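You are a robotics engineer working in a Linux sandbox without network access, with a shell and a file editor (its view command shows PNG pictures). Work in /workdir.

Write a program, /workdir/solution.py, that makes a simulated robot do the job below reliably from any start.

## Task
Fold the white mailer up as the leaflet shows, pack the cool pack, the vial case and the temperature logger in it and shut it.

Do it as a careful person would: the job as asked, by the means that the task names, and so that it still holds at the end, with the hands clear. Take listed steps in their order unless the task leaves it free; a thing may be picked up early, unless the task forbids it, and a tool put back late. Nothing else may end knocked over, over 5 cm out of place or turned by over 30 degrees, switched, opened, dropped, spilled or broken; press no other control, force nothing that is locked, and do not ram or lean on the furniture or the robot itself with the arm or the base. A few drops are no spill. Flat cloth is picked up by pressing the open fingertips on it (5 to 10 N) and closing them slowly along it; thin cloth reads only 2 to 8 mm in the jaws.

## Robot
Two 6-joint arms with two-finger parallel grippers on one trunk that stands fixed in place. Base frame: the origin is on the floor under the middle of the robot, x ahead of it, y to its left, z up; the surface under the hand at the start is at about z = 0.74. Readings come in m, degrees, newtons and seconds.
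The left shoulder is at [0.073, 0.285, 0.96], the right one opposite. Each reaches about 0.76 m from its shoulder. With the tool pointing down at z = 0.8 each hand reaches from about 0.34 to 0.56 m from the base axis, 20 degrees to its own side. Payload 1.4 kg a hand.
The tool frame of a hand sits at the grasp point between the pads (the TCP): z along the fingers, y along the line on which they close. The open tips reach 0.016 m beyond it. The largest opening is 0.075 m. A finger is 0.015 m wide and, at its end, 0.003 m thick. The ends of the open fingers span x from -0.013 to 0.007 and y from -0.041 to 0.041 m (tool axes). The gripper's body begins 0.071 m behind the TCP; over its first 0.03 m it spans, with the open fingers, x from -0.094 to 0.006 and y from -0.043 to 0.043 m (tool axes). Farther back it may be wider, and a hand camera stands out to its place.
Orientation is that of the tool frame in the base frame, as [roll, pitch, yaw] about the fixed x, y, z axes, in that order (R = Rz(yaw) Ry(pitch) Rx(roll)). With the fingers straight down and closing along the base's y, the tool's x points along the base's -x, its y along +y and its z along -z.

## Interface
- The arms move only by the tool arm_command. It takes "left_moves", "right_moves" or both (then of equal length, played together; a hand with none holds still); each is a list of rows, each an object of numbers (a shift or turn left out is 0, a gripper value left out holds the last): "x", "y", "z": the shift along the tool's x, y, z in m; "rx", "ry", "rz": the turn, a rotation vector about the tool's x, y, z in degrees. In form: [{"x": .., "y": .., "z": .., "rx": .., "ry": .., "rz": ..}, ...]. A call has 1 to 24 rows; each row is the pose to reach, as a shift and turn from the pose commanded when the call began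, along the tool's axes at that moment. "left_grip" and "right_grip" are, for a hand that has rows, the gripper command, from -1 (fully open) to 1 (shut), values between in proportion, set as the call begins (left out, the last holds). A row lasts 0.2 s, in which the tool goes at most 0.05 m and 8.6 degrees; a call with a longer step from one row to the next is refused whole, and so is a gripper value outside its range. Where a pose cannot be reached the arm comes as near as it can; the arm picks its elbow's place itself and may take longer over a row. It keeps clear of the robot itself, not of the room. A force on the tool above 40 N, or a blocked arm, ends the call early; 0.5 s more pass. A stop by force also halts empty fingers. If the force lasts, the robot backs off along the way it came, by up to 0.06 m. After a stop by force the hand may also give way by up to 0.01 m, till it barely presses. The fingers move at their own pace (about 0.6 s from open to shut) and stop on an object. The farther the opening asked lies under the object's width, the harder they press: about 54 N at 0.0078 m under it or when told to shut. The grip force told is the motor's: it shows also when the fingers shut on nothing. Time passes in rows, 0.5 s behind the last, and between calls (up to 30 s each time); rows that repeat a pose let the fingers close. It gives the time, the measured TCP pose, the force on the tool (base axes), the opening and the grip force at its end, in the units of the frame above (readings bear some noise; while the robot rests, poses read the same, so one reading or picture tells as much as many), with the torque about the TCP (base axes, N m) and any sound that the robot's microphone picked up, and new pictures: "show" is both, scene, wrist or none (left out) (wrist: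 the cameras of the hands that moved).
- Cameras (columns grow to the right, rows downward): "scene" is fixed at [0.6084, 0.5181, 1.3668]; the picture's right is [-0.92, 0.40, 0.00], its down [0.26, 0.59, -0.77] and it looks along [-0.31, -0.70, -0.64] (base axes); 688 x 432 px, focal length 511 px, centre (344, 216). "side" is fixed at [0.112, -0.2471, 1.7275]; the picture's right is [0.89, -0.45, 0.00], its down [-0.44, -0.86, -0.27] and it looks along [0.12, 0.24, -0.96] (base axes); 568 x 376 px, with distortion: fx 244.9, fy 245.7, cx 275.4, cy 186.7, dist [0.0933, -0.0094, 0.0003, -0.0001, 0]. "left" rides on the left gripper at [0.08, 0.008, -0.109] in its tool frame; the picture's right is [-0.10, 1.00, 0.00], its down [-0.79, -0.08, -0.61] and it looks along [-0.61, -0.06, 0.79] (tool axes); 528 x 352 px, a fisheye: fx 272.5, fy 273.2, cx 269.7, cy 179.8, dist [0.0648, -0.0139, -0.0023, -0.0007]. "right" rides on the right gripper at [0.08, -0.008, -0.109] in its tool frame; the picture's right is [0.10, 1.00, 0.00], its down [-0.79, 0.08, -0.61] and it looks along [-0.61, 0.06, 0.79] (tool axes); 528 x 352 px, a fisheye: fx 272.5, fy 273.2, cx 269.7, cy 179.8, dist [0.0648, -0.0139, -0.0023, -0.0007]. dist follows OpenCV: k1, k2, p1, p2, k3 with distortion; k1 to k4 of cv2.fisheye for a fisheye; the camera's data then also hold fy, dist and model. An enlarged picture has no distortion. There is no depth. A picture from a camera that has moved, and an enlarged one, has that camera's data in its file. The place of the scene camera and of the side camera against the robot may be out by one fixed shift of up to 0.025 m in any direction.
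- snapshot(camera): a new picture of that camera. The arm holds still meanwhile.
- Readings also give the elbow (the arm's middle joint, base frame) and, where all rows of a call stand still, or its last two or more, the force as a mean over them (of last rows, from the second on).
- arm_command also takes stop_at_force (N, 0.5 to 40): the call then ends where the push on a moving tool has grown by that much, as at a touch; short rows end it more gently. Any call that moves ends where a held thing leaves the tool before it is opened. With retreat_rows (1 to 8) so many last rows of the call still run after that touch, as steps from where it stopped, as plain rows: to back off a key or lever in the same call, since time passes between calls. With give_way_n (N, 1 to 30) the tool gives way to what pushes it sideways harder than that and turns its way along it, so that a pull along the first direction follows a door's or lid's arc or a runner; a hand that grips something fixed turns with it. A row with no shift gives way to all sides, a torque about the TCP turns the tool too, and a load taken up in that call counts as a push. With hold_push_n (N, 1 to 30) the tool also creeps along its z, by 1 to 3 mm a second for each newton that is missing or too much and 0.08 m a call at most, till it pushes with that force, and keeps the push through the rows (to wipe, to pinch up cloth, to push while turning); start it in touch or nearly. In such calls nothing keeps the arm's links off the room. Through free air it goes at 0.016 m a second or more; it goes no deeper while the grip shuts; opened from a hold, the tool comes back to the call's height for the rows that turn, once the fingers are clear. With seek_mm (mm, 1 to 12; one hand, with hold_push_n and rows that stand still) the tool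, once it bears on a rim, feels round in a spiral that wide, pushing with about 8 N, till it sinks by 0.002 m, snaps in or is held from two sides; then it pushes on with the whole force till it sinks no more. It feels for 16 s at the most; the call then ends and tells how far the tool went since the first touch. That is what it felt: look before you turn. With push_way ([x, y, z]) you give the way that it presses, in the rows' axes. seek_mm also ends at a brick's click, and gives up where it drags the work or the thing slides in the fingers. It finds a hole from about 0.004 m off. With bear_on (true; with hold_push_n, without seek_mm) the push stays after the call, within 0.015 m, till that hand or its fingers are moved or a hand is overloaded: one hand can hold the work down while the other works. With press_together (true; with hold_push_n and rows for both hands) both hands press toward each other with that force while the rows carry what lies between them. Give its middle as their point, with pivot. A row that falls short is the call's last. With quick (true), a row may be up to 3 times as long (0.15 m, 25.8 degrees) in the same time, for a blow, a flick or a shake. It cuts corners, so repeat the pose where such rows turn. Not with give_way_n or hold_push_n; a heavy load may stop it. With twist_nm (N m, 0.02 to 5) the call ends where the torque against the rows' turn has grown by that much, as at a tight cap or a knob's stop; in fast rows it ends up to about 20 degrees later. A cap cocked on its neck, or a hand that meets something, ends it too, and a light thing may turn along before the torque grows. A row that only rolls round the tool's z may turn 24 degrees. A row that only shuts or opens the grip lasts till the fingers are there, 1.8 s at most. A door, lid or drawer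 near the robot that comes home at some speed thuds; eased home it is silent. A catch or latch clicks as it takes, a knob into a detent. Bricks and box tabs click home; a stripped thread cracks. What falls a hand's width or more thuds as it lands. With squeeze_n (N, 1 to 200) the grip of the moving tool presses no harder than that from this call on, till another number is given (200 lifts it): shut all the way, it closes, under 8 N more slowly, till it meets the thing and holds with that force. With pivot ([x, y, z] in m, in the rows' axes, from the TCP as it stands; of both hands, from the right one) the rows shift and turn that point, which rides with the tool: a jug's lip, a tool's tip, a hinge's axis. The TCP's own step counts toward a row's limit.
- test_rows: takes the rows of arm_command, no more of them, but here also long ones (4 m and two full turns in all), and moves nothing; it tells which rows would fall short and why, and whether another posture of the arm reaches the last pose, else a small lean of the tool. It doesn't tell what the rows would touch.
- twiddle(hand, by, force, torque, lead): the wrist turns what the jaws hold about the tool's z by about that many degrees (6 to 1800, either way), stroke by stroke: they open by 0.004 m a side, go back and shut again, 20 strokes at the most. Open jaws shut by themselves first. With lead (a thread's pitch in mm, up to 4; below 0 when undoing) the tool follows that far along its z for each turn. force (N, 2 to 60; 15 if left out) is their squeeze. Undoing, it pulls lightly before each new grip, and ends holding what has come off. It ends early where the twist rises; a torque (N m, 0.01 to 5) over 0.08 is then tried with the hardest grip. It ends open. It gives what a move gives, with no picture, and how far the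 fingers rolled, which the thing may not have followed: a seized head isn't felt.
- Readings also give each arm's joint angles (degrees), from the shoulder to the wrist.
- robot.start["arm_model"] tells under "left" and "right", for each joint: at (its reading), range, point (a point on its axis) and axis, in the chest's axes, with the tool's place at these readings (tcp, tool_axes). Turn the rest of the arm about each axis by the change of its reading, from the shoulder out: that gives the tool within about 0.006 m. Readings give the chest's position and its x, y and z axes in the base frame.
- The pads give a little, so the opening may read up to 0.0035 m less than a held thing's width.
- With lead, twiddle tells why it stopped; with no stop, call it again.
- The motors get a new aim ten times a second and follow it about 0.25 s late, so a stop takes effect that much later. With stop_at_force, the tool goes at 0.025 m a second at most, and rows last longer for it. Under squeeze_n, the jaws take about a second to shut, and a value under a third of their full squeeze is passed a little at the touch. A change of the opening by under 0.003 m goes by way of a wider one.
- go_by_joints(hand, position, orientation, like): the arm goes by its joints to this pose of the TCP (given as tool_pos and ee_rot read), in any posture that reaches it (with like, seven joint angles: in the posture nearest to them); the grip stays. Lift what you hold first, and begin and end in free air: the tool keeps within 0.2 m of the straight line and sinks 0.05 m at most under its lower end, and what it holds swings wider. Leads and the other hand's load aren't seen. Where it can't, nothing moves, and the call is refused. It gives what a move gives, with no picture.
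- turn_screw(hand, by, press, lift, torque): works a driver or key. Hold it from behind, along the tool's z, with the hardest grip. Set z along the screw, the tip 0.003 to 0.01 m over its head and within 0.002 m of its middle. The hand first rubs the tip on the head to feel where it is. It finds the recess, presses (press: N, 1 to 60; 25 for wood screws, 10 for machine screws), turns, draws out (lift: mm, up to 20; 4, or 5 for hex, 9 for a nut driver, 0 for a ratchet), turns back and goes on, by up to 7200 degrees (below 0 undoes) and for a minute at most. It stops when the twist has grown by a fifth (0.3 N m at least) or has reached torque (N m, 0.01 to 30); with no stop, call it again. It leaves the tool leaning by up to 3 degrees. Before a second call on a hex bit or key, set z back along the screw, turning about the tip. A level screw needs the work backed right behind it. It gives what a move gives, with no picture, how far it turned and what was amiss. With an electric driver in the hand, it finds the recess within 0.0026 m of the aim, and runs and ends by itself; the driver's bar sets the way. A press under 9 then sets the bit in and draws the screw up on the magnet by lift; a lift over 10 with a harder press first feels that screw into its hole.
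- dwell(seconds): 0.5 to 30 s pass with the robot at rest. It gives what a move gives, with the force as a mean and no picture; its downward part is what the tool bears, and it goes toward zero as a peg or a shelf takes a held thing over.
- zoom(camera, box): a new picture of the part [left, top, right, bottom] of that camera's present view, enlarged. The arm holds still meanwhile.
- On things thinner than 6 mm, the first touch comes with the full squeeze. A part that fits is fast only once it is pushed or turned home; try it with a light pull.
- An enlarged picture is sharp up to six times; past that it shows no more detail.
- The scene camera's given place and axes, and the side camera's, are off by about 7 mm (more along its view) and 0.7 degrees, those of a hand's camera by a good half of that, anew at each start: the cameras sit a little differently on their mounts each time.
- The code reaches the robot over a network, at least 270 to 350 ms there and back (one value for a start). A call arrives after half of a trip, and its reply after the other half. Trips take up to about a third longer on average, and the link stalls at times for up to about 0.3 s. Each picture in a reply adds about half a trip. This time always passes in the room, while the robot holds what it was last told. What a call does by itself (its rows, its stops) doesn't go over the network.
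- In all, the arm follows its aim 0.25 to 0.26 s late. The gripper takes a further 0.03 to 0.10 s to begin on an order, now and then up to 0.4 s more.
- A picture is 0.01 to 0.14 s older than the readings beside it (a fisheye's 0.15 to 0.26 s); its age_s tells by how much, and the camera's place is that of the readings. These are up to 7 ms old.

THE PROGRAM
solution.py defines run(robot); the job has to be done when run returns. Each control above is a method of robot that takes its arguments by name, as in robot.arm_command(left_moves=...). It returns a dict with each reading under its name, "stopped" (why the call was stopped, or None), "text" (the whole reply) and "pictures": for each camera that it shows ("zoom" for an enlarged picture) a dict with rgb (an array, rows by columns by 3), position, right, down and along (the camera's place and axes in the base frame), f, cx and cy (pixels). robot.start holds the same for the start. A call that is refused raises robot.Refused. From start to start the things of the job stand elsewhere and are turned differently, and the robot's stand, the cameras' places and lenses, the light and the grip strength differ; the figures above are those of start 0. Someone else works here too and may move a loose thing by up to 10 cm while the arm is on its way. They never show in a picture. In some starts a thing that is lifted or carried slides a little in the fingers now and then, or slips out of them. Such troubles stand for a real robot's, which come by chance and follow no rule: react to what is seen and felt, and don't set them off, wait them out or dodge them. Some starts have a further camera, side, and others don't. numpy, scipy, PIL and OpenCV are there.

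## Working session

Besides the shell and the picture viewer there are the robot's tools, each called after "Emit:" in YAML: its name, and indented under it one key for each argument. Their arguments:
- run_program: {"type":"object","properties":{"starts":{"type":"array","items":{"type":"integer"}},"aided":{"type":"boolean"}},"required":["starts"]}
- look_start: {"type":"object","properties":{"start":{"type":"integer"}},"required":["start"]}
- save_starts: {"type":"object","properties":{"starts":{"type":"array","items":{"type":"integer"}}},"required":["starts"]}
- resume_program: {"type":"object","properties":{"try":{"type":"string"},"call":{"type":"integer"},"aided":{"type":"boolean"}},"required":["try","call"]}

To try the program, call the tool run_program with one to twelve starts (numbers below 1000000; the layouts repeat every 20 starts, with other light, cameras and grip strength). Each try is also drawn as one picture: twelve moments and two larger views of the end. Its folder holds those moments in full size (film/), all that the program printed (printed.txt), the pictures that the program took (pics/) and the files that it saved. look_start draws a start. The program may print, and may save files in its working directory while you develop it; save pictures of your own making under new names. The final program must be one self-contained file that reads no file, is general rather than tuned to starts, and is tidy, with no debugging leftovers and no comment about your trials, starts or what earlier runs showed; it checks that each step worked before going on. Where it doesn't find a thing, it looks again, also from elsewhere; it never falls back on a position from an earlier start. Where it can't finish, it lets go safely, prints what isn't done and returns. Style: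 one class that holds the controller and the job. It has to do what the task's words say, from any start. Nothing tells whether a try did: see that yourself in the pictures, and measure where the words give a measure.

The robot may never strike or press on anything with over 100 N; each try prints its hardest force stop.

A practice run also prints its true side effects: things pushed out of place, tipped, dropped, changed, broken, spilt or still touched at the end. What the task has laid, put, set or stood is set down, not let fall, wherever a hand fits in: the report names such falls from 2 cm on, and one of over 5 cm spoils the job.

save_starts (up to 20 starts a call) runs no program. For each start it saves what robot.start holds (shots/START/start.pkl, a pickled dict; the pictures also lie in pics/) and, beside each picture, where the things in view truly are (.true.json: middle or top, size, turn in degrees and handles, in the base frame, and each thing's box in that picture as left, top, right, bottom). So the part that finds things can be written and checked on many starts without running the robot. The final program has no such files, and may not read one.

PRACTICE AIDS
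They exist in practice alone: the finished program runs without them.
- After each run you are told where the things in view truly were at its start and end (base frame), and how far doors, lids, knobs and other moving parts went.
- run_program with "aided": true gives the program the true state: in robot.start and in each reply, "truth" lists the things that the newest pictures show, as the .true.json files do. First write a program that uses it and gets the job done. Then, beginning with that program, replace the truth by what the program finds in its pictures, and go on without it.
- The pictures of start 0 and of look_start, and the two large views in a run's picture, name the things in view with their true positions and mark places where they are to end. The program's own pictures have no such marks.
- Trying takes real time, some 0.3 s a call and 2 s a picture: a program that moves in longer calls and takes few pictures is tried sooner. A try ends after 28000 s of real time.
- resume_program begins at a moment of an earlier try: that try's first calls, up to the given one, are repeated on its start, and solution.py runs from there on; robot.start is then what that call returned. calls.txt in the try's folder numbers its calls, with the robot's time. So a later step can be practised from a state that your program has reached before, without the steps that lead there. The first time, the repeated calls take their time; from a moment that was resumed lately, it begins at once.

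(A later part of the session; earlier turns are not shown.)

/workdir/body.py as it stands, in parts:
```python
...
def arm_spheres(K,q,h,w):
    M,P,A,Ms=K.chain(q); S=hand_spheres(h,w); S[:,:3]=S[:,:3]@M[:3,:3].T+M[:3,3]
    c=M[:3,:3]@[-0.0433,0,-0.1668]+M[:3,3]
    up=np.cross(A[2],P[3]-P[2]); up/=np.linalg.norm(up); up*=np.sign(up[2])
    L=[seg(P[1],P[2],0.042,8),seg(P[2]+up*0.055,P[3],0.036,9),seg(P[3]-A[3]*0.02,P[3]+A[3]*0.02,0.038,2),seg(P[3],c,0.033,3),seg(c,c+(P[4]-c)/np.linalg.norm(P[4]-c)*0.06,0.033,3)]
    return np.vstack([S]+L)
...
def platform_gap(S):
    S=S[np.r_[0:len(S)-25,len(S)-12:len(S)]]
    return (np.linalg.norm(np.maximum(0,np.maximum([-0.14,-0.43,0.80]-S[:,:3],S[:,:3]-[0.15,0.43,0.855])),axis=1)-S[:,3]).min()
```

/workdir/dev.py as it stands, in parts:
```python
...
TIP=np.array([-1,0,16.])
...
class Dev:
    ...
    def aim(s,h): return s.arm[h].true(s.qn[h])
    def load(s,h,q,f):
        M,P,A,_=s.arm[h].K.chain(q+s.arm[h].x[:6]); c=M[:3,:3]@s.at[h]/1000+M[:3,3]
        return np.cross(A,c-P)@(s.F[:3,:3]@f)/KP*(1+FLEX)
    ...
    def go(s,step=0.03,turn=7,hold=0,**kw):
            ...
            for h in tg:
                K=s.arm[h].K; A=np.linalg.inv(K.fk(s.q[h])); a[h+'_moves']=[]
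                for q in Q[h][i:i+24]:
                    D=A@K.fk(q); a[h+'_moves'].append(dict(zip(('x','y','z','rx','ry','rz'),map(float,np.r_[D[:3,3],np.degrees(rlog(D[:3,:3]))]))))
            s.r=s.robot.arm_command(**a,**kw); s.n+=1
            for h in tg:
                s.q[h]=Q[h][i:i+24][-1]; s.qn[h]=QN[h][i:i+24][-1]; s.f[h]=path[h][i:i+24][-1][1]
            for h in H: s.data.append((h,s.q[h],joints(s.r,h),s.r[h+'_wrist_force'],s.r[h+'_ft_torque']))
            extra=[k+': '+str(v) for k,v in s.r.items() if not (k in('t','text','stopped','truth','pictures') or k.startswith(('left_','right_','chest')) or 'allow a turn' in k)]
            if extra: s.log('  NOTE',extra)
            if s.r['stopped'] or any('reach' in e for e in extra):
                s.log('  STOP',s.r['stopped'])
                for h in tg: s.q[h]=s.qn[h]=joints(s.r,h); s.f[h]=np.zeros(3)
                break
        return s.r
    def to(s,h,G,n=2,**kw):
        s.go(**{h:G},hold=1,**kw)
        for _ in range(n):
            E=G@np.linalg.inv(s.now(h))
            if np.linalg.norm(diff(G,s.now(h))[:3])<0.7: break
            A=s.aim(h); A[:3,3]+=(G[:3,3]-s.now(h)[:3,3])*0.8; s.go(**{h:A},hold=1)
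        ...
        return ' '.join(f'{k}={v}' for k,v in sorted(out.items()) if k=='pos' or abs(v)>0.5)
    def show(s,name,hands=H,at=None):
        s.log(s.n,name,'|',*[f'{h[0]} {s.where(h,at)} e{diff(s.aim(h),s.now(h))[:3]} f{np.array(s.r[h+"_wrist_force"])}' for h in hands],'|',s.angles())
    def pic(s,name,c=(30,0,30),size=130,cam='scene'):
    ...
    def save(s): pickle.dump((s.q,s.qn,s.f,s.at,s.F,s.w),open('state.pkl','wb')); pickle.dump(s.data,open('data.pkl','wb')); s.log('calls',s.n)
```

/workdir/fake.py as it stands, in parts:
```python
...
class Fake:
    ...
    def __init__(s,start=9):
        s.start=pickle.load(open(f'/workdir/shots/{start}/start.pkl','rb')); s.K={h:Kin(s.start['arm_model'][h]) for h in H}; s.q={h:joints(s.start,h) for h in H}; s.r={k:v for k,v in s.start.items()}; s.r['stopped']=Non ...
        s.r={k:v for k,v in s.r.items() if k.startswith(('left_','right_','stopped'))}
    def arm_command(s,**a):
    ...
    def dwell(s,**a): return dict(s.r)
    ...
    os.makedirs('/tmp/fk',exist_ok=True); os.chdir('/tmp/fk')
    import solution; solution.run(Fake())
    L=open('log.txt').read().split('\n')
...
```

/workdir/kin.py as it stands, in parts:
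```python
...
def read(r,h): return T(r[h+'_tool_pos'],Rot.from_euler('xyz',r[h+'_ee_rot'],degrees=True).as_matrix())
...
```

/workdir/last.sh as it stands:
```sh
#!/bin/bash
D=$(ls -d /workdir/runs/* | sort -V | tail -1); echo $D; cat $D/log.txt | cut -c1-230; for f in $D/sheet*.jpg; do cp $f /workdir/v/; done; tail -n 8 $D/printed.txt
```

```bash
cd /workdir; python3 - <<'EOF'
s=open('dev.py').read()
s=s.replace("or 'allow a turn' in k)","or 'allow a turn' in k or 'stops so far' in k)")
s=s.replace("    def show(","""    def refit(s):
        P=[];Q=[]; PV={'front wall':(-51.5,0),'back wall':(51.5,0),'left outer wall':(0,93.4),'right outer wall':(0,-93.4)}
        for t in s.r['truth']:
            if t['name']=='white mailer': P.append((0,0));Q.append(t['centre'][:2]); yaw=np.radians(t['yaw']+90)
            if t['name'][13:] in PV: P.append(PV[t['name'][13:]]);Q.append(t['pivot'][:2])
        if not P: return
        P=np.array(P)/1000;Q=np.array(Q); p=P-P.mean(0); q=Q-Q.mean(0)
        if len(P)>2: yaw=np.arctan2((p[:,0]*q[:,1]-p[:,1]*q[:,0]).sum(),(p*q).sum())
        R=rz(np.degrees(yaw)); s.F=T(np.r_[Q.mean(0)-R[:2,:2]@P.mean(0),0.74],R)
    def show(""")
open('dev.py','w').write(s)
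EOF
cat > solution.py <<'EOF'
import sys; sys.path.insert(0,'/workdir')
from dev import *
def run(robot):
    d=Dev(robot,state='/workdir/runs/019_start9/state.pkl'); d.go(right=d.aim('right'),squeeze_n=200); d.refit()
    RL=ori([0,-0.55,-1],[0,1,0])
    t=np.radians(40)
    RR=ori([0,np.sin(t),-np.cos(t)],[-1,0,0])
    at=d.at['right']=np.array([-1,-37.5,16])
    U=76
    d.go(right=d.P([U,-150,60],RR,at),right_grip=-1)
    d.go(left=d.P([U-30,60,120],RL),left_grip=-1)
    d.to('left',d.P([U-30,60,14],RL))
    d.go(left=[d.P([U-30,60,5],RL),(d.P([U-30,60,5],RL),(0,0,-25))],hold=2); d.show('press',['left'])
    d.to('right',d.P([U,-146,8],RR,at))
    def E(v,w,f=(0,0)): return d.P([U,v,w],RR,at),(0,*f)
    d.go(right=E(-143,2,(0,-2)),hold=2); d.show('down',['right'])
    d.go(right=E(-137,2,(4,-2)),hold=1,step=0.004); d.show('push',['right'])
    for v,w,f in ((-136,2,(7,0)),(-135,10,(5,2)),(-130,18,(4,3)),(-122,26,(3,3)),(-112,32,(3,2)),(-100,36,(3,1))):
        d.go(right=E(v,w,f),hold=1); d.show('lift',['right'])
    d.go(right=[E(-125,25),E(-150,20)],hold=1); d.show('release',['right'])
    d.go(right=E(-150,20),right_grip=1,hold=4)
    at=d.at['right']=np.array([-1,3,16])
    def P(a,r=36,f=0):
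        c,s=np.cos(np.radians(a)),np.sin(np.radians(a))
        return d.P([U,-90-r*c-2*s,1.5+r*s-2*c],RR,at),(0,f*s,f*c)
    d.go(right=[E(-150,20),E(-128,20)])
    for a in (90,105,120,135,150,165):
        d.go(right=[P(b,f=3) for b in range(max(30,a-60),a+1,15)],hold=2); d.show('fold %d'%a,['right'])
        d.go(right=[P(b) for b in range(a,max(30,a-75)-1,-15)],hold=2); d.show('   back',['right'])
    d.r=robot.dwell(seconds=20); d.show('dwell')
    d.pic('end',(U,-100,10),60)
    d.go(right=E(-150,70)); RR=DOWN; at=d.at['right']=TIP
    for v0,name in ((-200,'card'),(-270,'table')):
        d.go(right=d.P([20,v0,60],RR)); d.to('right',d.P([20,v0,8],RR)); w=3*(name=='card')
        d.go(right=(d.P([20,v0,w],RR),(0,0,-6)),hold=1); d.show(name,['right'])
        for f in (2,4,6,8,10): d.go(right=(d.P([20,v0,w],RR),(0,f,-6)),hold=1); d.show(name,['right'])
        d.go(right=[d.P([20,v0+10,w],RR),d.P([20,v0,60],RR)])
    d.save()
EOF
cat > /tmp/p.py <<'EOF'
s=open('/workdir/fake.py').read()
s=s.replace("if k.startswith(('left_','right_','stopped'))}","if k.startswith(('left_','right_','stopped'))}; s.r['truth']=[]")
s=s.replace("    import solution;","    import dev; oi=dev.Dev.__init__\n    def ni(s,robot,*a,**k):\n        oi(s,robot,*a,**k); robot.q=dict(s.q)\n    dev.Dev.__init__=ni\n    import solution;")
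open('/workdir/fake.py','w').write(s)
EOF
python3 /tmp/p.py; python3 fake.py
```

```text
calls 49
```

Emit:
resume_program:
  try: "runs/019_start9"
  call: 26
  aided: true

```text
start 9: the program ran to its end; ended at 173 s after 58 calls; force stops 1, the hardest at 40 N; side effects: sm box is still touched; sm box back is still touched; picture: runs/020_start9/film.png
truly, at the start (base frame, m): white mailer middle [0.355, 0.002, 0.741], turned -94.0 degrees; cool pack middle [0.512, 0.362, 0.748], turned 169.0 degrees; white mailer inside top [0.359, 0.002, 0.743], turned -94.0 degrees; vial case middle [0.294, -0.297, 0.749], turned 171.0 degrees; temperature logger middle [0.497, -0.34, 0.748], turned 153.0 degrees; white mailer left front ear middle [0.284, 0.12, 0.741], turned to -0.0 degrees (shut 90.0, open 0.0); white mailer left outer wall middle [0.364, 0.125, 0.741], turned to -0.0 degrees (shut 90.0, open 0.0); white mailer left wall top middle [0.367, 0.157, 0.741], turned to -0.0 degrees (shut 90.0, open 0.0); white mailer left inner wall middle [0.369, 0.189, 0.741], turned to -0.0 degrees (shut 90.0, open 0.0); white mailer front wall middle [0.275, 0.008, 0.741], turned to 0.0 degrees (shut 90.0, open 0.0); white mailer right wall top middle [0.344, -0.153, 0.741], turned to -0.0 degrees (shut 90.0, open 0.0); white mailer right inner wall middle [0.342, -0.185, 0.741], turned to -0.0 degrees (shut 90.0, open 0.0); white mailer right outer wall middle [0.346, -0.121, 0.741], turned to -0.0 degrees (shut 90.0, open 0.0); white mailer right front ear middle [0.268, -0.104, 0.741], turned to -0.0 degrees (shut 90.0, open 0.0); white mailer left back ear middle [0.443, 0.108, 0.741], turned to 0.0 degrees (shut 90.0, open 0.0);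 white mailer right back ear middle [0.427, -0.116, 0.741], turned to 0.0 degrees (shut 90.0, open 0.0)
truly, at the end (base frame, m): white mailer middle [0.356, -0.005, 0.741], turned -95.0 degrees; cool pack middle [0.512, 0.362, 0.748], turned 169.0 degrees; white mailer inside top [0.36, -0.005, 0.743], turned -95.0 degrees; vial case middle [0.294, -0.297, 0.749], turned 171.0 degrees; temperature logger middle [0.497, -0.34, 0.748], turned 153.0 degrees; white mailer left back ear middle [0.444, 0.101, 0.742], turned to 0.2 degrees (shut 90.0, open 0.0); white mailer left outer wall middle [0.366, 0.118, 0.742], turned to 0.1 degrees (shut 90.0, open 0.0); white mailer back wall middle [0.437, -0.011, 0.741], turned to -0.0 degrees (shut 90.0, open 0.0); white mailer left wall top middle [0.369, 0.151, 0.742], turned to -0.1 degrees (shut 90.0, open 0.0); white mailer right inner wall middle [0.341, -0.192, 0.742], turned to 0.1 degrees (shut 90.0, open 0.0); white mailer left lid wing middle [0.524, 0.085, 0.742], turned to 0.2 degrees (shut 90.0, open 0.0); white mailer left inner wall middle [0.371, 0.182, 0.742], turned to -0.0 degrees (shut 90.0, open 0.0); white mailer left front ear middle [0.286, 0.114, 0.742], turned to 0.0 degrees (shut 90.0, open 0.0); white mailer right wall top middle [0.343, -0.16, 0.742], turned to -0.0 degrees (shut 90.0, open 0.0); white mailer lid middle [0.516, -0.018, 0.742], turned to 0.1 degrees (shut 90.0, open 0.0); white mailer front wall middle [0.275, 0.002, 0.742], turned to 0.4 degrees (shut 90.0, open 0.0)
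truly, parts that move: white mailer left front ear turns from 90 (shut) to 0 (open) degrees: -0 at the start, -0 to -0 on the way, 0 at the end; white mailer left outer wall turns from 90 (shut) to 0 (open) degrees: -0 at the start, -0 to 0.1 on the way, 0.1 at the end; white mailer left wall top turns from 90 (shut) to 0 (open) degrees: -0 at the start, -0.1 to -0 on the way, -0.1 at the end; white mailer left inner wall turns from 90 (shut) to 0 (open) degrees: -0 at the start, -0 to -0 on the way, -0 at the end; white mailer front wall turns from 90 (shut) to 0 (open) degrees: 0 at the start, 0 to 0.4 on the way, 0.4 at the end; white mailer right wall top turns from 90 (shut) to 0 (open) degrees: -0 at the start, -0.2 to -0 on the way, -0 at the end; white mailer right inner wall turns from 90 (shut) to 0 (open) degrees: -0 at the start, -0 to 0.2 on the way, 0.1 at the end; white mailer right outer wall turns from 90 (shut) to 0 (open) degrees: -0 at the start, -0 to 0.3 on the way, -0 at the end
```

```bash
cd /workdir; ./last.sh
```

```text
/workdir/runs/020_start9
7 press | l [43.3 65.   4.5] e[-2.3  4.9 -0.3] f[-2.9  0.8 25. ] | Rbe=6.2 pos=[0, 0, 1, 0, 0]
11 down | r [  73.2 -146.4    2.1] e[-2.3 -3.  -0. ] f[ 1.9 -2.4  6.5] | Rbe=6.2 pos=[0, 0, 1, 0, 0]
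12 push | r [  74.3 -130.4    2. ] e[-1.3  5.8  0.5] f[-1.4 -0.8  2.2] | Rbe=9.9 pos=[0, 0, 1, 0, 0]
13 lift | r [  71.8 -116.     6.3] e[-2.7 17.4  5.7] f[-0.6 -2.2  0.8] | Rbe=26.8 pos=[0, 0, 1, 0, 0]
14 lift | r [  72.3 -115.4    8.9] e[-1.9 16.8  0.2] f[ 0.  -1.4 -2.2] | Rbe=29.5 pos=[0, 0, 1, 0, 0]
15 lift | r [  72.7 -111.    20.6] e[-1.7 16.   4.1] f[-0.3 -0.5 -2.5] | Rbe=43.6 pos=[0, 0, 1, 0, 0]
16 lift | r [  73.1 -108.1   24.3] e[-1.7 11.5 -0.4] f[-0.2 -0.6 -1.9] | Rbe=51.9 pos=[0, 0, 2, 0, 0]
17 lift | r [  72.6 -102.2   29. ] e[-2.4  8.3 -2.2] f[-0.8 -1.1 -2.4] | Rbe=66.7 pos=[0, 0, 2, 0, 0]
18 lift | r [ 72.5 -92.3  31.7] e[-2.5  6.4 -3.5] f[-0.5 -1.  -0.8] | Rbe=86.3 pos=[0, 0, 1, 0, 0]
19 release | r [  74.1 -148.4   15.9] e[-1.5  1.6 -4. ] f[0.9 0.1 0.5] | Rbe=42.7 pos=[0, 0, 1, 0, 0]
22 fold 90 | r [ 69.1 -86.3  32. ] e[-6.   5.9 -5.9] f[-1.1 -1.1 -0.5] | Rbe=95.6 pos=[0, 0, 1, 0, 0]
23    back | r [  71.5 -122.5   11.4] e[-4.2  0.1 -6.2] f[-0.1 -0.4 -0.1] | Rbe=48.5 pos=[0, 0, 1, 0, 0]
24 fold 105 | r [ 69.4 -78.8  32. ] e[-5.9  4.1 -5.1] f[ 0.2 -1.8  0.3] | Rbe=109.7 pos=[0, 0, 1, 0, 0]
25    back | r [  72.7 -122.    12.8] e[-3.1  0.4 -4.9] f[-0.9  0.7  0.7] | Rbe=56.5 pos=[0, 0, 1, 0, 0]
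26 fold 120 | r [ 69.3 -70.5  28.9] e[-6.1  3.6 -5. ] f[-1.5 -2.   1.1] | Rbe=125.9 pos=[0, 0, 1, 0, 0]
27    back | r [  72.9 -116.3   20.9] e[-2.8  0.8 -4.7] f[ 0.7  0.5 -0.1] | Rbe=65.6 pos=[0, 0, 1, 0, 0]
28 fold 135 | r [ 68.4 -65.1  21.7] e[-7.1  1.3 -6.8] f[-1.1 -0.2  1.4] | Rbe=144.7 pos=[0, 0, 1, 0, 0]
29    back | r [  72.1 -110.3   25. ] e[-3.6 -0.2 -6.6] f[0.6 0.8 0.4] | Rbe=76.5 pos=[0, 0, 1, 0, 0]
30 fold 150 | r [ 68.5 -60.5  13.7] e[-7.2 -0.2 -7.5] f[-0.4 -0.9  1. ] | Rbe=163.8 pos=[0, 0, 1, 0, 0]
31    back | r [  71.1 -101.    25.9] e[-4.5  0.7 -9.7] f[ 1.2  0.3 -0.2] | Rbe=87.5 pos=[0, 0, 1, 0, 0]
32 fold 165 | r [ 68.9 -59.5  10. ] e[-7.  -3.1 -2.6] f[-2.2 -4.4  5.2] | Rbe=172.0 pos=[0, 0, 1, 0, 0]
33    back | r [ 71.  -91.7  27. ] e[ -4.6   0.8 -10.4] f[ 0.9  0.4 -0.5] | Rbe=95.5 pos=[0, 0, 1, 0, 0]
33 dwell | l [43.3 65.   4.9] e[-2.3  4.8  0.2] f[-1.6  0.1 25.7] r [ 70.6 -91.5  27.6] e[-5.   0.9 -9.8] f[-0.2  0.8 -0.5] | Rbe=95.4 pos=[0, 0, 1, 0, 0]
34 PIC end Rbe=95.4 pos=[0, 0, 1, 0, 0]
40 card | r [  18.  -199.4    2.7] e[-1.6  0.7 -0.2] f[ 1.8 -0.4 11. ] | Rbe=95.4 pos=[0, 0, 1, 0, 0]
41 card | r [  17.7 -198.4    3.2] e[-1.9  1.6  0.2] f[ 1.3 -2.3 10.8] | Rbe=95.4 pos=[0, 0, 1, 0, 0]
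42 card | r [  17.1 -199.3    2.9] e[-2.6  0.9 -0.1] f[-2.1 -4.   8.4] | Rbe=95.4 pos=[0, 0, 1, 0, 0]
43 card | r [  16.9 -199.5    2.8] e[-2.7  0.7 -0.2] f[-0.8 -5.2 10. ] | Rbe=95.4 pos=[0, 0, 1, 0, 0]
44 card | r [  17.  -197.4    3.4] e[-2.5  2.6  0.4] f[-4.1 -7.3 11.1] | Rbe=95.4 pos=[0, 0, 1, 0, 0]
45 card | r [  23.7 -159.7    3.2] e[ 6.6 37.2 -0. ] f[-0.4 -1.6  4.4] | Rbe=95.4 pos=[0, 0, 1, 0, 0]
51 table | r [  17.7 -269.4    0. ] e[-2.   0.6  0. ] f[ 0.9 -0.2 11.9] | pos=[0, 0, 1, 0, 0]
52 table | r [  17.3 -268.9    0.2] e[-2.3  1.2  0.3] f[ 0.3 -2.1 10.2] | pos=[0, 0, 1, 0, 0]
53 table | r [  17.5 -268.8    0.2] e[-2.1  1.3  0.2] f[ 1.4 -4.3  9.6] | pos=[0, 0, 1, 0, 0]
54 table | r [  17.5 -269.4    0.4] e[-2.2  0.7  0.4] f[-0.8 -6.4  9.8] | pos=[0, 0, 1, 0, 0]
55 table | r [  16.4 -269.8    0. ] e[-3.3  0.4  0. ] f[-2.3 -8.1 10.2] | pos=[0, 0, 1, 0, 0]
56 table | r [  17.  -269.6    0.4] e[-2.7  0.6  0.4] f[ 0.6 -9.2  9.6] | pos=[0, 0, 1, 0, 0]
calls 57
```

View /workdir/v/leafB.png

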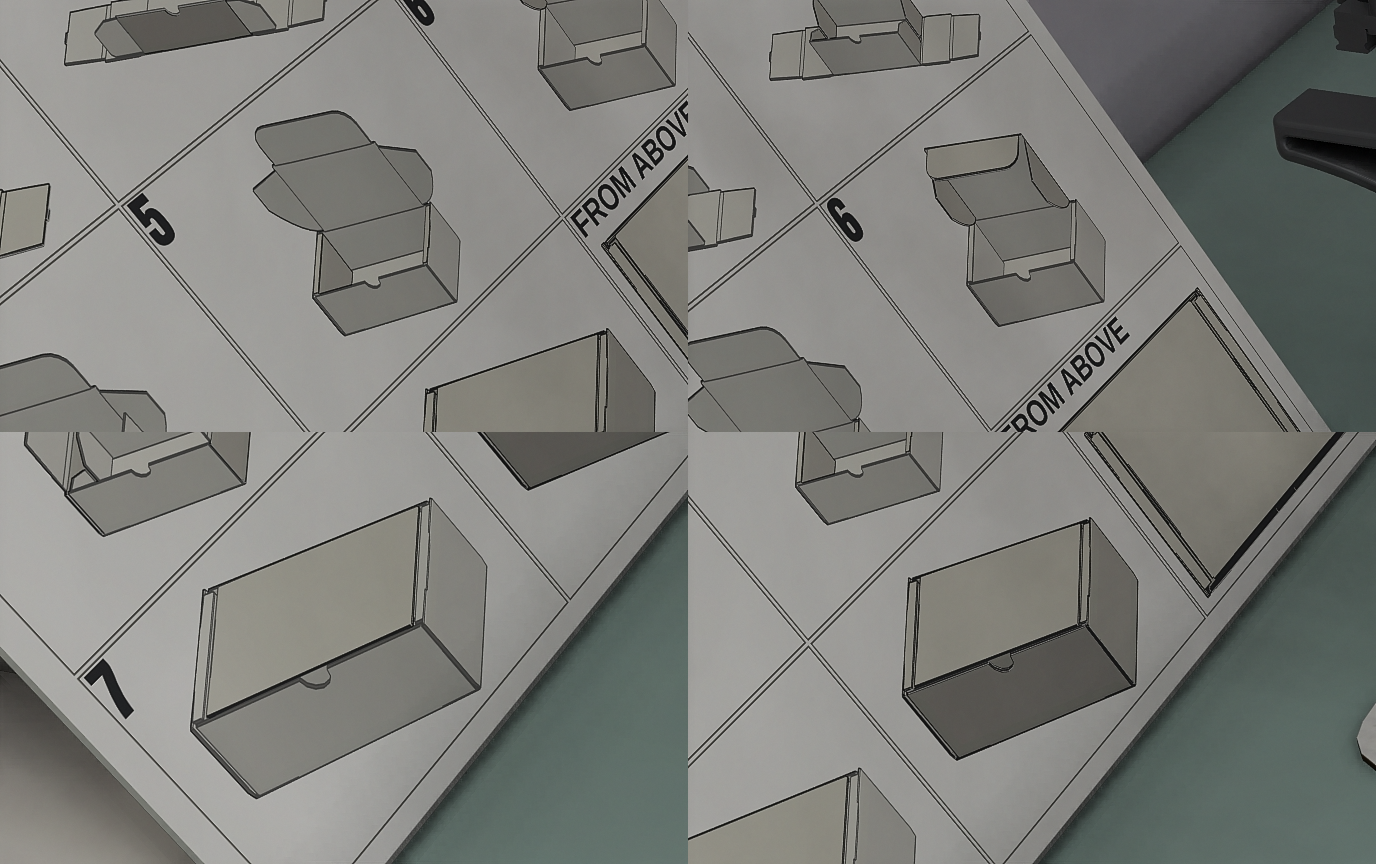

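```bash
cd /workdir; cat > q1.py <<'EOF'
from dev import *
st=pickle.load(open('shots/9/start.pkl','rb')); K=Kin(st['arm_model']['right'])
for X in (0.30,0.42):
 for sg in (1,-1):
  q=np.radians([0,30,90,30,40,0.]); print('x',X,'cam start',sg)
  for a in (0,30,60,90,120,150,170):
    c,s=np.cos(np.radians(a)),np.sin(np.radians(a))
    R=ori([0.15,0.85,-0.5],sg*np.array([c,0,s])); p=np.array([X+0.0515+0.115*c,-0.1,0.745+0.115*s])
    G=T(p-R@[0,0,0.016],R)
    if a==0:
        best=None
        for q6 in (-1.5,0,1.5):
          for q5 in (0.7,2.4):
            qq,e=K.ik(G,np.r_[0,0.8,1.2,0.5,q5,q6],clip=True)
            if best is None or e<best[0]-1e-4: best=(e,qq)
        q=best[1]
    q,e=K.ik(G,q); print('  ',a,np.degrees(q),round(e,4),round(body.platform_gap(body.arm_spheres(K,q,'right',50))*1000))
EOF
python3 q1.py
```

```text
x 0.3 cam start 1
   0 [   8.6   48.5  125.3  -22.6   34.9 -151.2] 0.0 174
   30 [   7.1   38.2  129.6  -14.7   34.2 -179.3] 0.0 178
   60 [   5.9   28.3  137.   -10.6   33.7 -208.6] 0.0 151
   90 [   5.1   21.4  145.3  -10.9   33.3 -241.8] 0.0 132
   120 [   5.6   19.9  153.4  -18.2   33.6 -275.7] 0.0 87
   150 [   8.2   27.2  159.9  -35.4   34.7 -304. ] 0.0 18
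   170 [  10.4   37.9  161.1  -50.1   35.8 -319.6] 0.0 -22
x 0.3 cam start -1
   0 [ 5.3 56.2 99.8 -0.5 33.4 23.5] 0.0 186
   30 [  7.   41.4 107.5   4.4  34.1   0.6] 0.0 183
   60 [  9.6  24.1 121.6   4.2  35.4 -22.7] 0.0 170
   90 [ 13.9   6.4 140.4  -1.8  37.7 -48.5] 0.0 146
   120 [ 19.9  -5.7 161.6 -16.6  41.4 -76. ] 0.0 76
   150 [  25.5   16.5  179.   -60.6   45.2 -102.3] 0.0 -13
   170 [  26.5   63.4  178.7 -107.9   45.9 -120.3] 0.0 -20
x 0.42 cam start 1
   0 [   6.3   62.1   88.4    3.6   33.9 -154.8] 0.0 275
   30 [   5.2   53.8   93.5    8.3   33.4 -182.4] 0.0 282
   60 [   4.2   44.9  102.9    9.3   33.  -211.4] 0.0 271
   90 [   3.5   38.1  113.2    6.9   32.7 -244.5] 0.0 252
   120 [   3.7   35.   122.4    0.4   32.8 -279. ] 0.0 204
   150 [   5.2   36.9  129.6  -10.9   33.4 -308.8] 0.0 104
   170 [   6.5   41.8  131.7  -19.6   33.9 -325.6] 0.0 77
x 0.42 cam start -1
   0 [ 4.1 81.1 44.3 31.8 32.9 21.6] 0.0 306
   30 [ 5.4 64.9 60.  30.5 33.5 -2. ] 0.0 303
   60 [  7.2  46.1  83.2  23.6  34.2 -26.4] 0.0 290
   90 [  9.7  28.4 108.7  12.7  35.5 -54.4] 0.0 263
   120 [ 12.4  17.2 133.1  -3.6  36.9 -85.5] 0.0 178
   150 [  13.7   22.1  150.3  -27.3   37.6 -116. ] 0.0 104
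   170 [  13.3   36.6  153.7  -44.7   37.4 -135.5] 0.0 75
```

```bash
cd /workdir; cat > job.py <<'EOF'
from dev import *
SG={'left':1,'right':-1}; OTHER={'left':'right','right':'left'}
def cs(a): return np.cos(np.radians(a)),np.sin(np.radians(a))
class Job(Dev):
    def W(s,h,p,z,x,f=(0,0,0),finger=None,w=None):
        """waypoint in own-side coordinates (v>0 is the hand's side); finger = direction of the finger whose pad edge is placed"""
        m=np.array([1,SG[h],1]); R=ori(m*z,m*x); w=s.w[h] if w is None else w
        s.at[h]=np.array([-1,0 if finger is None else np.sign(R[:,1]@(m*finger))*w/2,16])
        return s.P(m*p,R,s.at[h]),m*np.array(f,float)
    def mv(s,h,*W,w=None,**kw):
        if w is not None: kw[h+'_grip']=float(np.clip(1-2*w/75,-1,1))
        return s.go(**{h:list(W)},**kw)
    def press(s,h,u,v,f=18,t=25,w=75):
        z,x=(0,-cs(t)[1],-cs(t)[0]),(0,1,0)
        s.mv(h,s.W(h,(u,v,70),z,x),w=w)
        s.mv(h,s.W(h,(u,v,12),z,x),s.W(h,(u,v,4),z,x),s.W(h,(u,v,4),z,x,(0,0,-f)),hold=1); s.show('press',[h])
    def lift(s,h,dz=70):
        G=s.aim(h); U=G.copy(); U[2,3]+=dz/1000; s.mv(h,G,U)
    def pry_wing(s,h):
        z,x=(0.1,-0.14,-1),(-1,0,0); W=lambda v,w,f=(0,0,0): s.W(h,(170,v,w),z,x,f,finger=(0,1,0),w=75)
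        s.mv(h,W(142,60),w=75); s.to(h,W(140,8)[0])
        s.mv(h,W(139,1,(0,0,-2)),hold=1); s.show('down',[h])
        s.mv(h,W(132,1,(0,-2,-2)),W(132,0.5,(0,-4.5,-2)),step=0.005,hold=1); s.show('push',[h])
        E=lambda a: W(82.3+50*cs(a)[0],1+50*cs(a)[1],(0,-4.5*cs(a)[0],3-4.5*cs(a)[1]))
        s.mv(h,E(15),E(30),E(42),step=0.05,turn=8.5); s.show('lift',[h])
        s.mv(h,W(150,35)); s.show('free',[h])
    def raise_back(s,h):
        def W(a,v,r=118,n=2,f=0,push=0):
            c,n_=cs(a)
            return s.W(h,(51.5+r*c-n*n_,v,n*c+r*n_),(0.1*c,-0.88,-0.45),(-c,0,-n_),(-f*n_,-push,f*c),finger=(n_,0,-c),w=75)
        s.mv(h,W(0,150,n=35),w=75); s.to(h,W(0,140,n=8)[0])
        s.mv(h,W(0,138,n=3,f=-1.5),hold=1); s.show('down',[h])
        s.mv(h,W(0,125,n=3,f=-1.5,push=2),W(0,112,n=4,push=2),step=0.006); s.show('in',[h])
        s.mv(h,W(8,100,f=2,push=2),W(16,90,f=2,push=1),step=0.01); s.show('in',[h]); s.pic('under',(150,-80,30),90)
        s.mv(h,*[W(a,85,f=2) for a in range(25,96,10)],hold=1); s.show('raised',[h]); s.pic('raised',(50,-50,80),130)
        s.mv(h,*[W(a,85) for a in range(85,34,-10)],W(35,165)); s.show('out',[h])
    def flatten_back(s,h,top=163):
        def W(a,v=70,r=100,f=0,n=5):
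            c,n_=cs(a)
            return s.W(h,(51.5+r*c+n*n_,v,1.5-n*c+r*n_),(-0.15*n_,-0.83,-0.55),(-1,0,0),(-f*n_,0,f*c))
        s.mv(h,W(28,165),w=0,hold=3)
        s.mv(h,W(28),*[W(a,f=2) for a in np.linspace(40,top,13)],hold=2); s.show('flat',[h]); s.pic('flat',(-20,0,30),130)
        s.mv(h,*[W(a) for a in np.linspace(top,70,10)],W(70,170),hold=1); s.show('out',[h])
EOF
cat > solution.py <<'EOF'
import sys; sys.path.insert(0,'/workdir')
from job import *
def run(robot):
    d=Job(robot)
    d.mv('right',d.W('right',(100,200,150),(0,0,-1),(-1,0,0)))
    d.press('left',112,45)
    d.pry_wing('right')
    d.lift('left'); d.refit(); d.press('left',-5,40,w=50)
    d.raise_back('right')
    d.lift('left'); d.refit(); d.press('left',0,165,t=35,w=60)
    d.flatten_back('right'); d.pic('end',(20,0,60),150)
    d.save()
EOF
python3 fake.py
```

```text
calls 29
```

Emit:
run_program:
  starts: [9]
  aided: true

```text
start 9: the program ran to its end; ended at 70 s after 33 calls; force stops 0; side effects: sm box left inner is still touched; picture: runs/021_start9/film.png
truly, at the start (base frame, m): white mailer middle [0.355, 0.002, 0.741], turned -94.0 degrees; cool pack middle [0.512, 0.362, 0.748], turned 169.0 degrees; white mailer inside top [0.359, 0.002, 0.743], turned -94.0 degrees; vial case middle [0.294, -0.297, 0.749], turned 171.0 degrees; temperature logger middle [0.497, -0.34, 0.748], turned 153.0 degrees; white mailer left front ear middle [0.284, 0.12, 0.741], turned to -0.0 degrees (shut 90.0, open 0.0); white mailer left outer wall middle [0.364, 0.125, 0.741], turned to -0.0 degrees (shut 90.0, open 0.0); white mailer left wall top middle [0.367, 0.157, 0.741], turned to -0.0 degrees (shut 90.0, open 0.0); white mailer left inner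 wall middle [0.369, 0.189, 0.741], turned to -0.0 degrees (shut 90.0, open 0.0); white mailer front wall middle [0.275, 0.008, 0.741], turned to 0.0 degrees (shut 90.0, open 0.0); white mailer right wall top middle [0.344, -0.153, 0.741], turned to -0.0 degrees (shut 90.0, open 0.0); white mailer right inner wall middle [0.342, -0.185, 0.741], turned to -0.0 degrees (shut 90.0, open 0.0); white mailer right outer wall middle [0.346, -0.121, 0.741], turned to -0.0 degrees (shut 90.0, open 0.0); white mailer right front ear middle [0.268, -0.104, 0.741], turned to -0.0 degrees (shut 90.0, open 0.0); white mailer left back ear middle [0.443, 0.108, 0.741], turned to 0.0 degrees (shut 90.0, open 0.0); white mailer right back ear middle [0.427, -0.116, 0.741], turned to 0.0 degrees (shut 90.0, open 0.0)
truly, at the end (base frame, m): white mailer middle [0.36, 0.005, 0.742], turned -91.0 degrees; cool pack middle [0.512, 0.362, 0.748], turned 169.0 degrees; white mailer inside top [0.364, 0.005, 0.743], turned -91.0 degrees; vial case middle [0.294, -0.297, 0.749], turned 171.0 degrees; temperature logger middle [0.497, -0.34, 0.748], turned 153.0 degrees; white mailer left inner wall middle [0.363, 0.193, 0.741], turned to 0.8 degrees (shut 90.0, open 0.0); white mailer left wall top middle [0.362, 0.161, 0.741], turned to -0.6 degrees (shut 90.0, open 0.0); white mailer left outer wall middle [0.362, 0.128, 0.742], turned to -0.0 degrees (shut 90.0, open 0.0); white mailer left back ear middle [0.441, 0.116, 0.742], turned to 0.1 degrees (shut 90.0, open 0.0); white mailer left front ear middle [0.282, 0.119, 0.742], turned to 0.0 degrees (shut 90.0, open 0.0); white mailer right back ear middle [0.438, -0.109, 0.742], turned to 0.0 degrees (shut 90.0, open 0.0); white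 mailer right inner wall middle [0.357, -0.183, 0.742], turned to -0.0 degrees (shut 90.0, open 0.0); white mailer right wall top middle [0.357, -0.151, 0.742], turned to -0.0 degrees (shut 90.0, open 0.0); white mailer right lid wing middle [0.519, -0.101, 0.742], turned to -0.2 degrees (shut 90.0, open 0.0); white mailer right outer wall middle [0.358, -0.118, 0.742], turned to 0.1 degrees (shut 90.0, open 0.0); white mailer left lid wing middle [0.522, 0.106, 0.742], turned to 0.1 degrees (shut 90.0, open 0.0)
truly, parts that move: white mailer left front ear turns from 90 (shut) to 0 (open) degrees: -0 at the start, -0 to -0 on the way, 0 at the end; white mailer left outer wall turns from 90 (shut) to 0 (open) degrees: -0 at the start, -0 to -0 on the way, -0 at the end; white mailer left wall top turns from 90 (shut) to 0 (open) degrees: -0 at the start, -0.6 to -0 on the way, -0.6 at the end; white mailer left inner wall turns from 90 (shut) to 0 (open) degrees: -0 at the start, -0 to 0.8 on the way, 0.8 at the end; white mailer front wall turns from 90 (shut) to 0 (open) degrees: 0 at the start, 0 to 0.1 on the way, 0.1 at the end; white mailer right wall top turns from 90 (shut) to 0 (open) degrees: -0 at the start, -0 to -0 on the way, -0 at the end; white mailer right inner wall turns from 90 (shut) to 0 (open) degrees: -0 at the start, -0 to -0 on the way, -0 at the end; white mailer right outer wall turns from 90 (shut) to 0 (open) degrees: -0 at the start, -0 to 0.1 on the way, 0.1 at the end
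```

```bash
cd /workdir; ./last.sh
```

```text
/workdir/runs/021_start9
3 press | l [111.1  47.    5.1] e[-0.8  1.9  1.2] f[-2.1  0.7 16.6] | pos=[0, 0, 2, 0, 0]
8 down | r [ 170.  -139.5    2.1] e[-0.3 -0.4  0.9] f[-0.3  0.4  2.2] | pos=[0, 0, 2, 0, 0]
9 push | r [ 168.2 -131.     1.8] e[-1.6  1.   1.5] f[-0.6 -4.6  3.4] | pos=[0, 0, 2, 0, 0]
10 lift | r [169.8 -97.7  29.4] e[ 0.4 20.8 -3.5] f[-5.1 -1.9  0. ] | pos=[0, 0, 2, 0, 0]
11 free | r [ 167.9 -147.    32. ] e[-1.8  3.  -2.8] f[-2.  -0.9  0.5] | pos=[0, 0, 2, 0, 0]
14 press | l [-4.5 41.8  5.6] e[0.7 1.6 1.7] f[-0.4 -0.3 18.4] | pos=[0, 0, 1, 0, 0]
19 down | r [ 170.6 -140.8    3.5] e[ 0.8 -2.5  0.5] f[-1.3 -1.5  3. ] | pos=[0, 0, 1, 0, 0]
20 in | r [ 176.8 -125.2    3.7] e[  6.3 -13.2  -0.3] f[-0.8 -6.   1.5] | pos=[2, 1, 1, 1, 0]
21 in | r [163.4 -83.9  41.3] e[-0.3  5.   7.1] f[ 4.5  0.3 -2.2] | pos=[4, 3, 1, 3, 0]
22 PIC under pos=[4, 3, 1, 3, 0]
23 raised | r [ 25.  -84.5 110.4] e[-13.7   1.1  -4.6] f[ 2.6 -0.4 -1.6] | pos=[4, 3, 1, 3, 0]
24 PIC raised pos=[4, 3, 1, 3, 0]
25 out | r [ 148.2 -163.5   72.2] e[1.1 1.5 2.7] f[ 2.8 -1.  -0.8] | pos=[4, 3, 1, 3, 0]
28 press | l [  0.8 165.    7.5] e[ 0.8 -0.   3.5] f[-1.5  0.5 21.2] | Li=0.6 pos=[0, 0, 2, 0, 0]
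30 flat | r [-44.7 -73.6  32.5] e[-2.  -3.4 -2.7] f[ 0.7 -0.5  0.4] | Li=0.7 Lt=-0.6 pos=[0, 0, 2, 0, 0]
31 PIC flat Li=0.7 Lt=-0.6 pos=[0, 0, 2, 0, 0]
32 out | r [  90.8 -168.    95.2] e[0.5 2.  1.3] f[-2.2  0.4  0.2] | Li=0.8 Lt=-0.6 pos=[0, 0, 2, 0, 0]
33 PIC end Li=0.8 Lt=-0.6 pos=[0, 0, 2, 0, 0]
calls 33
```

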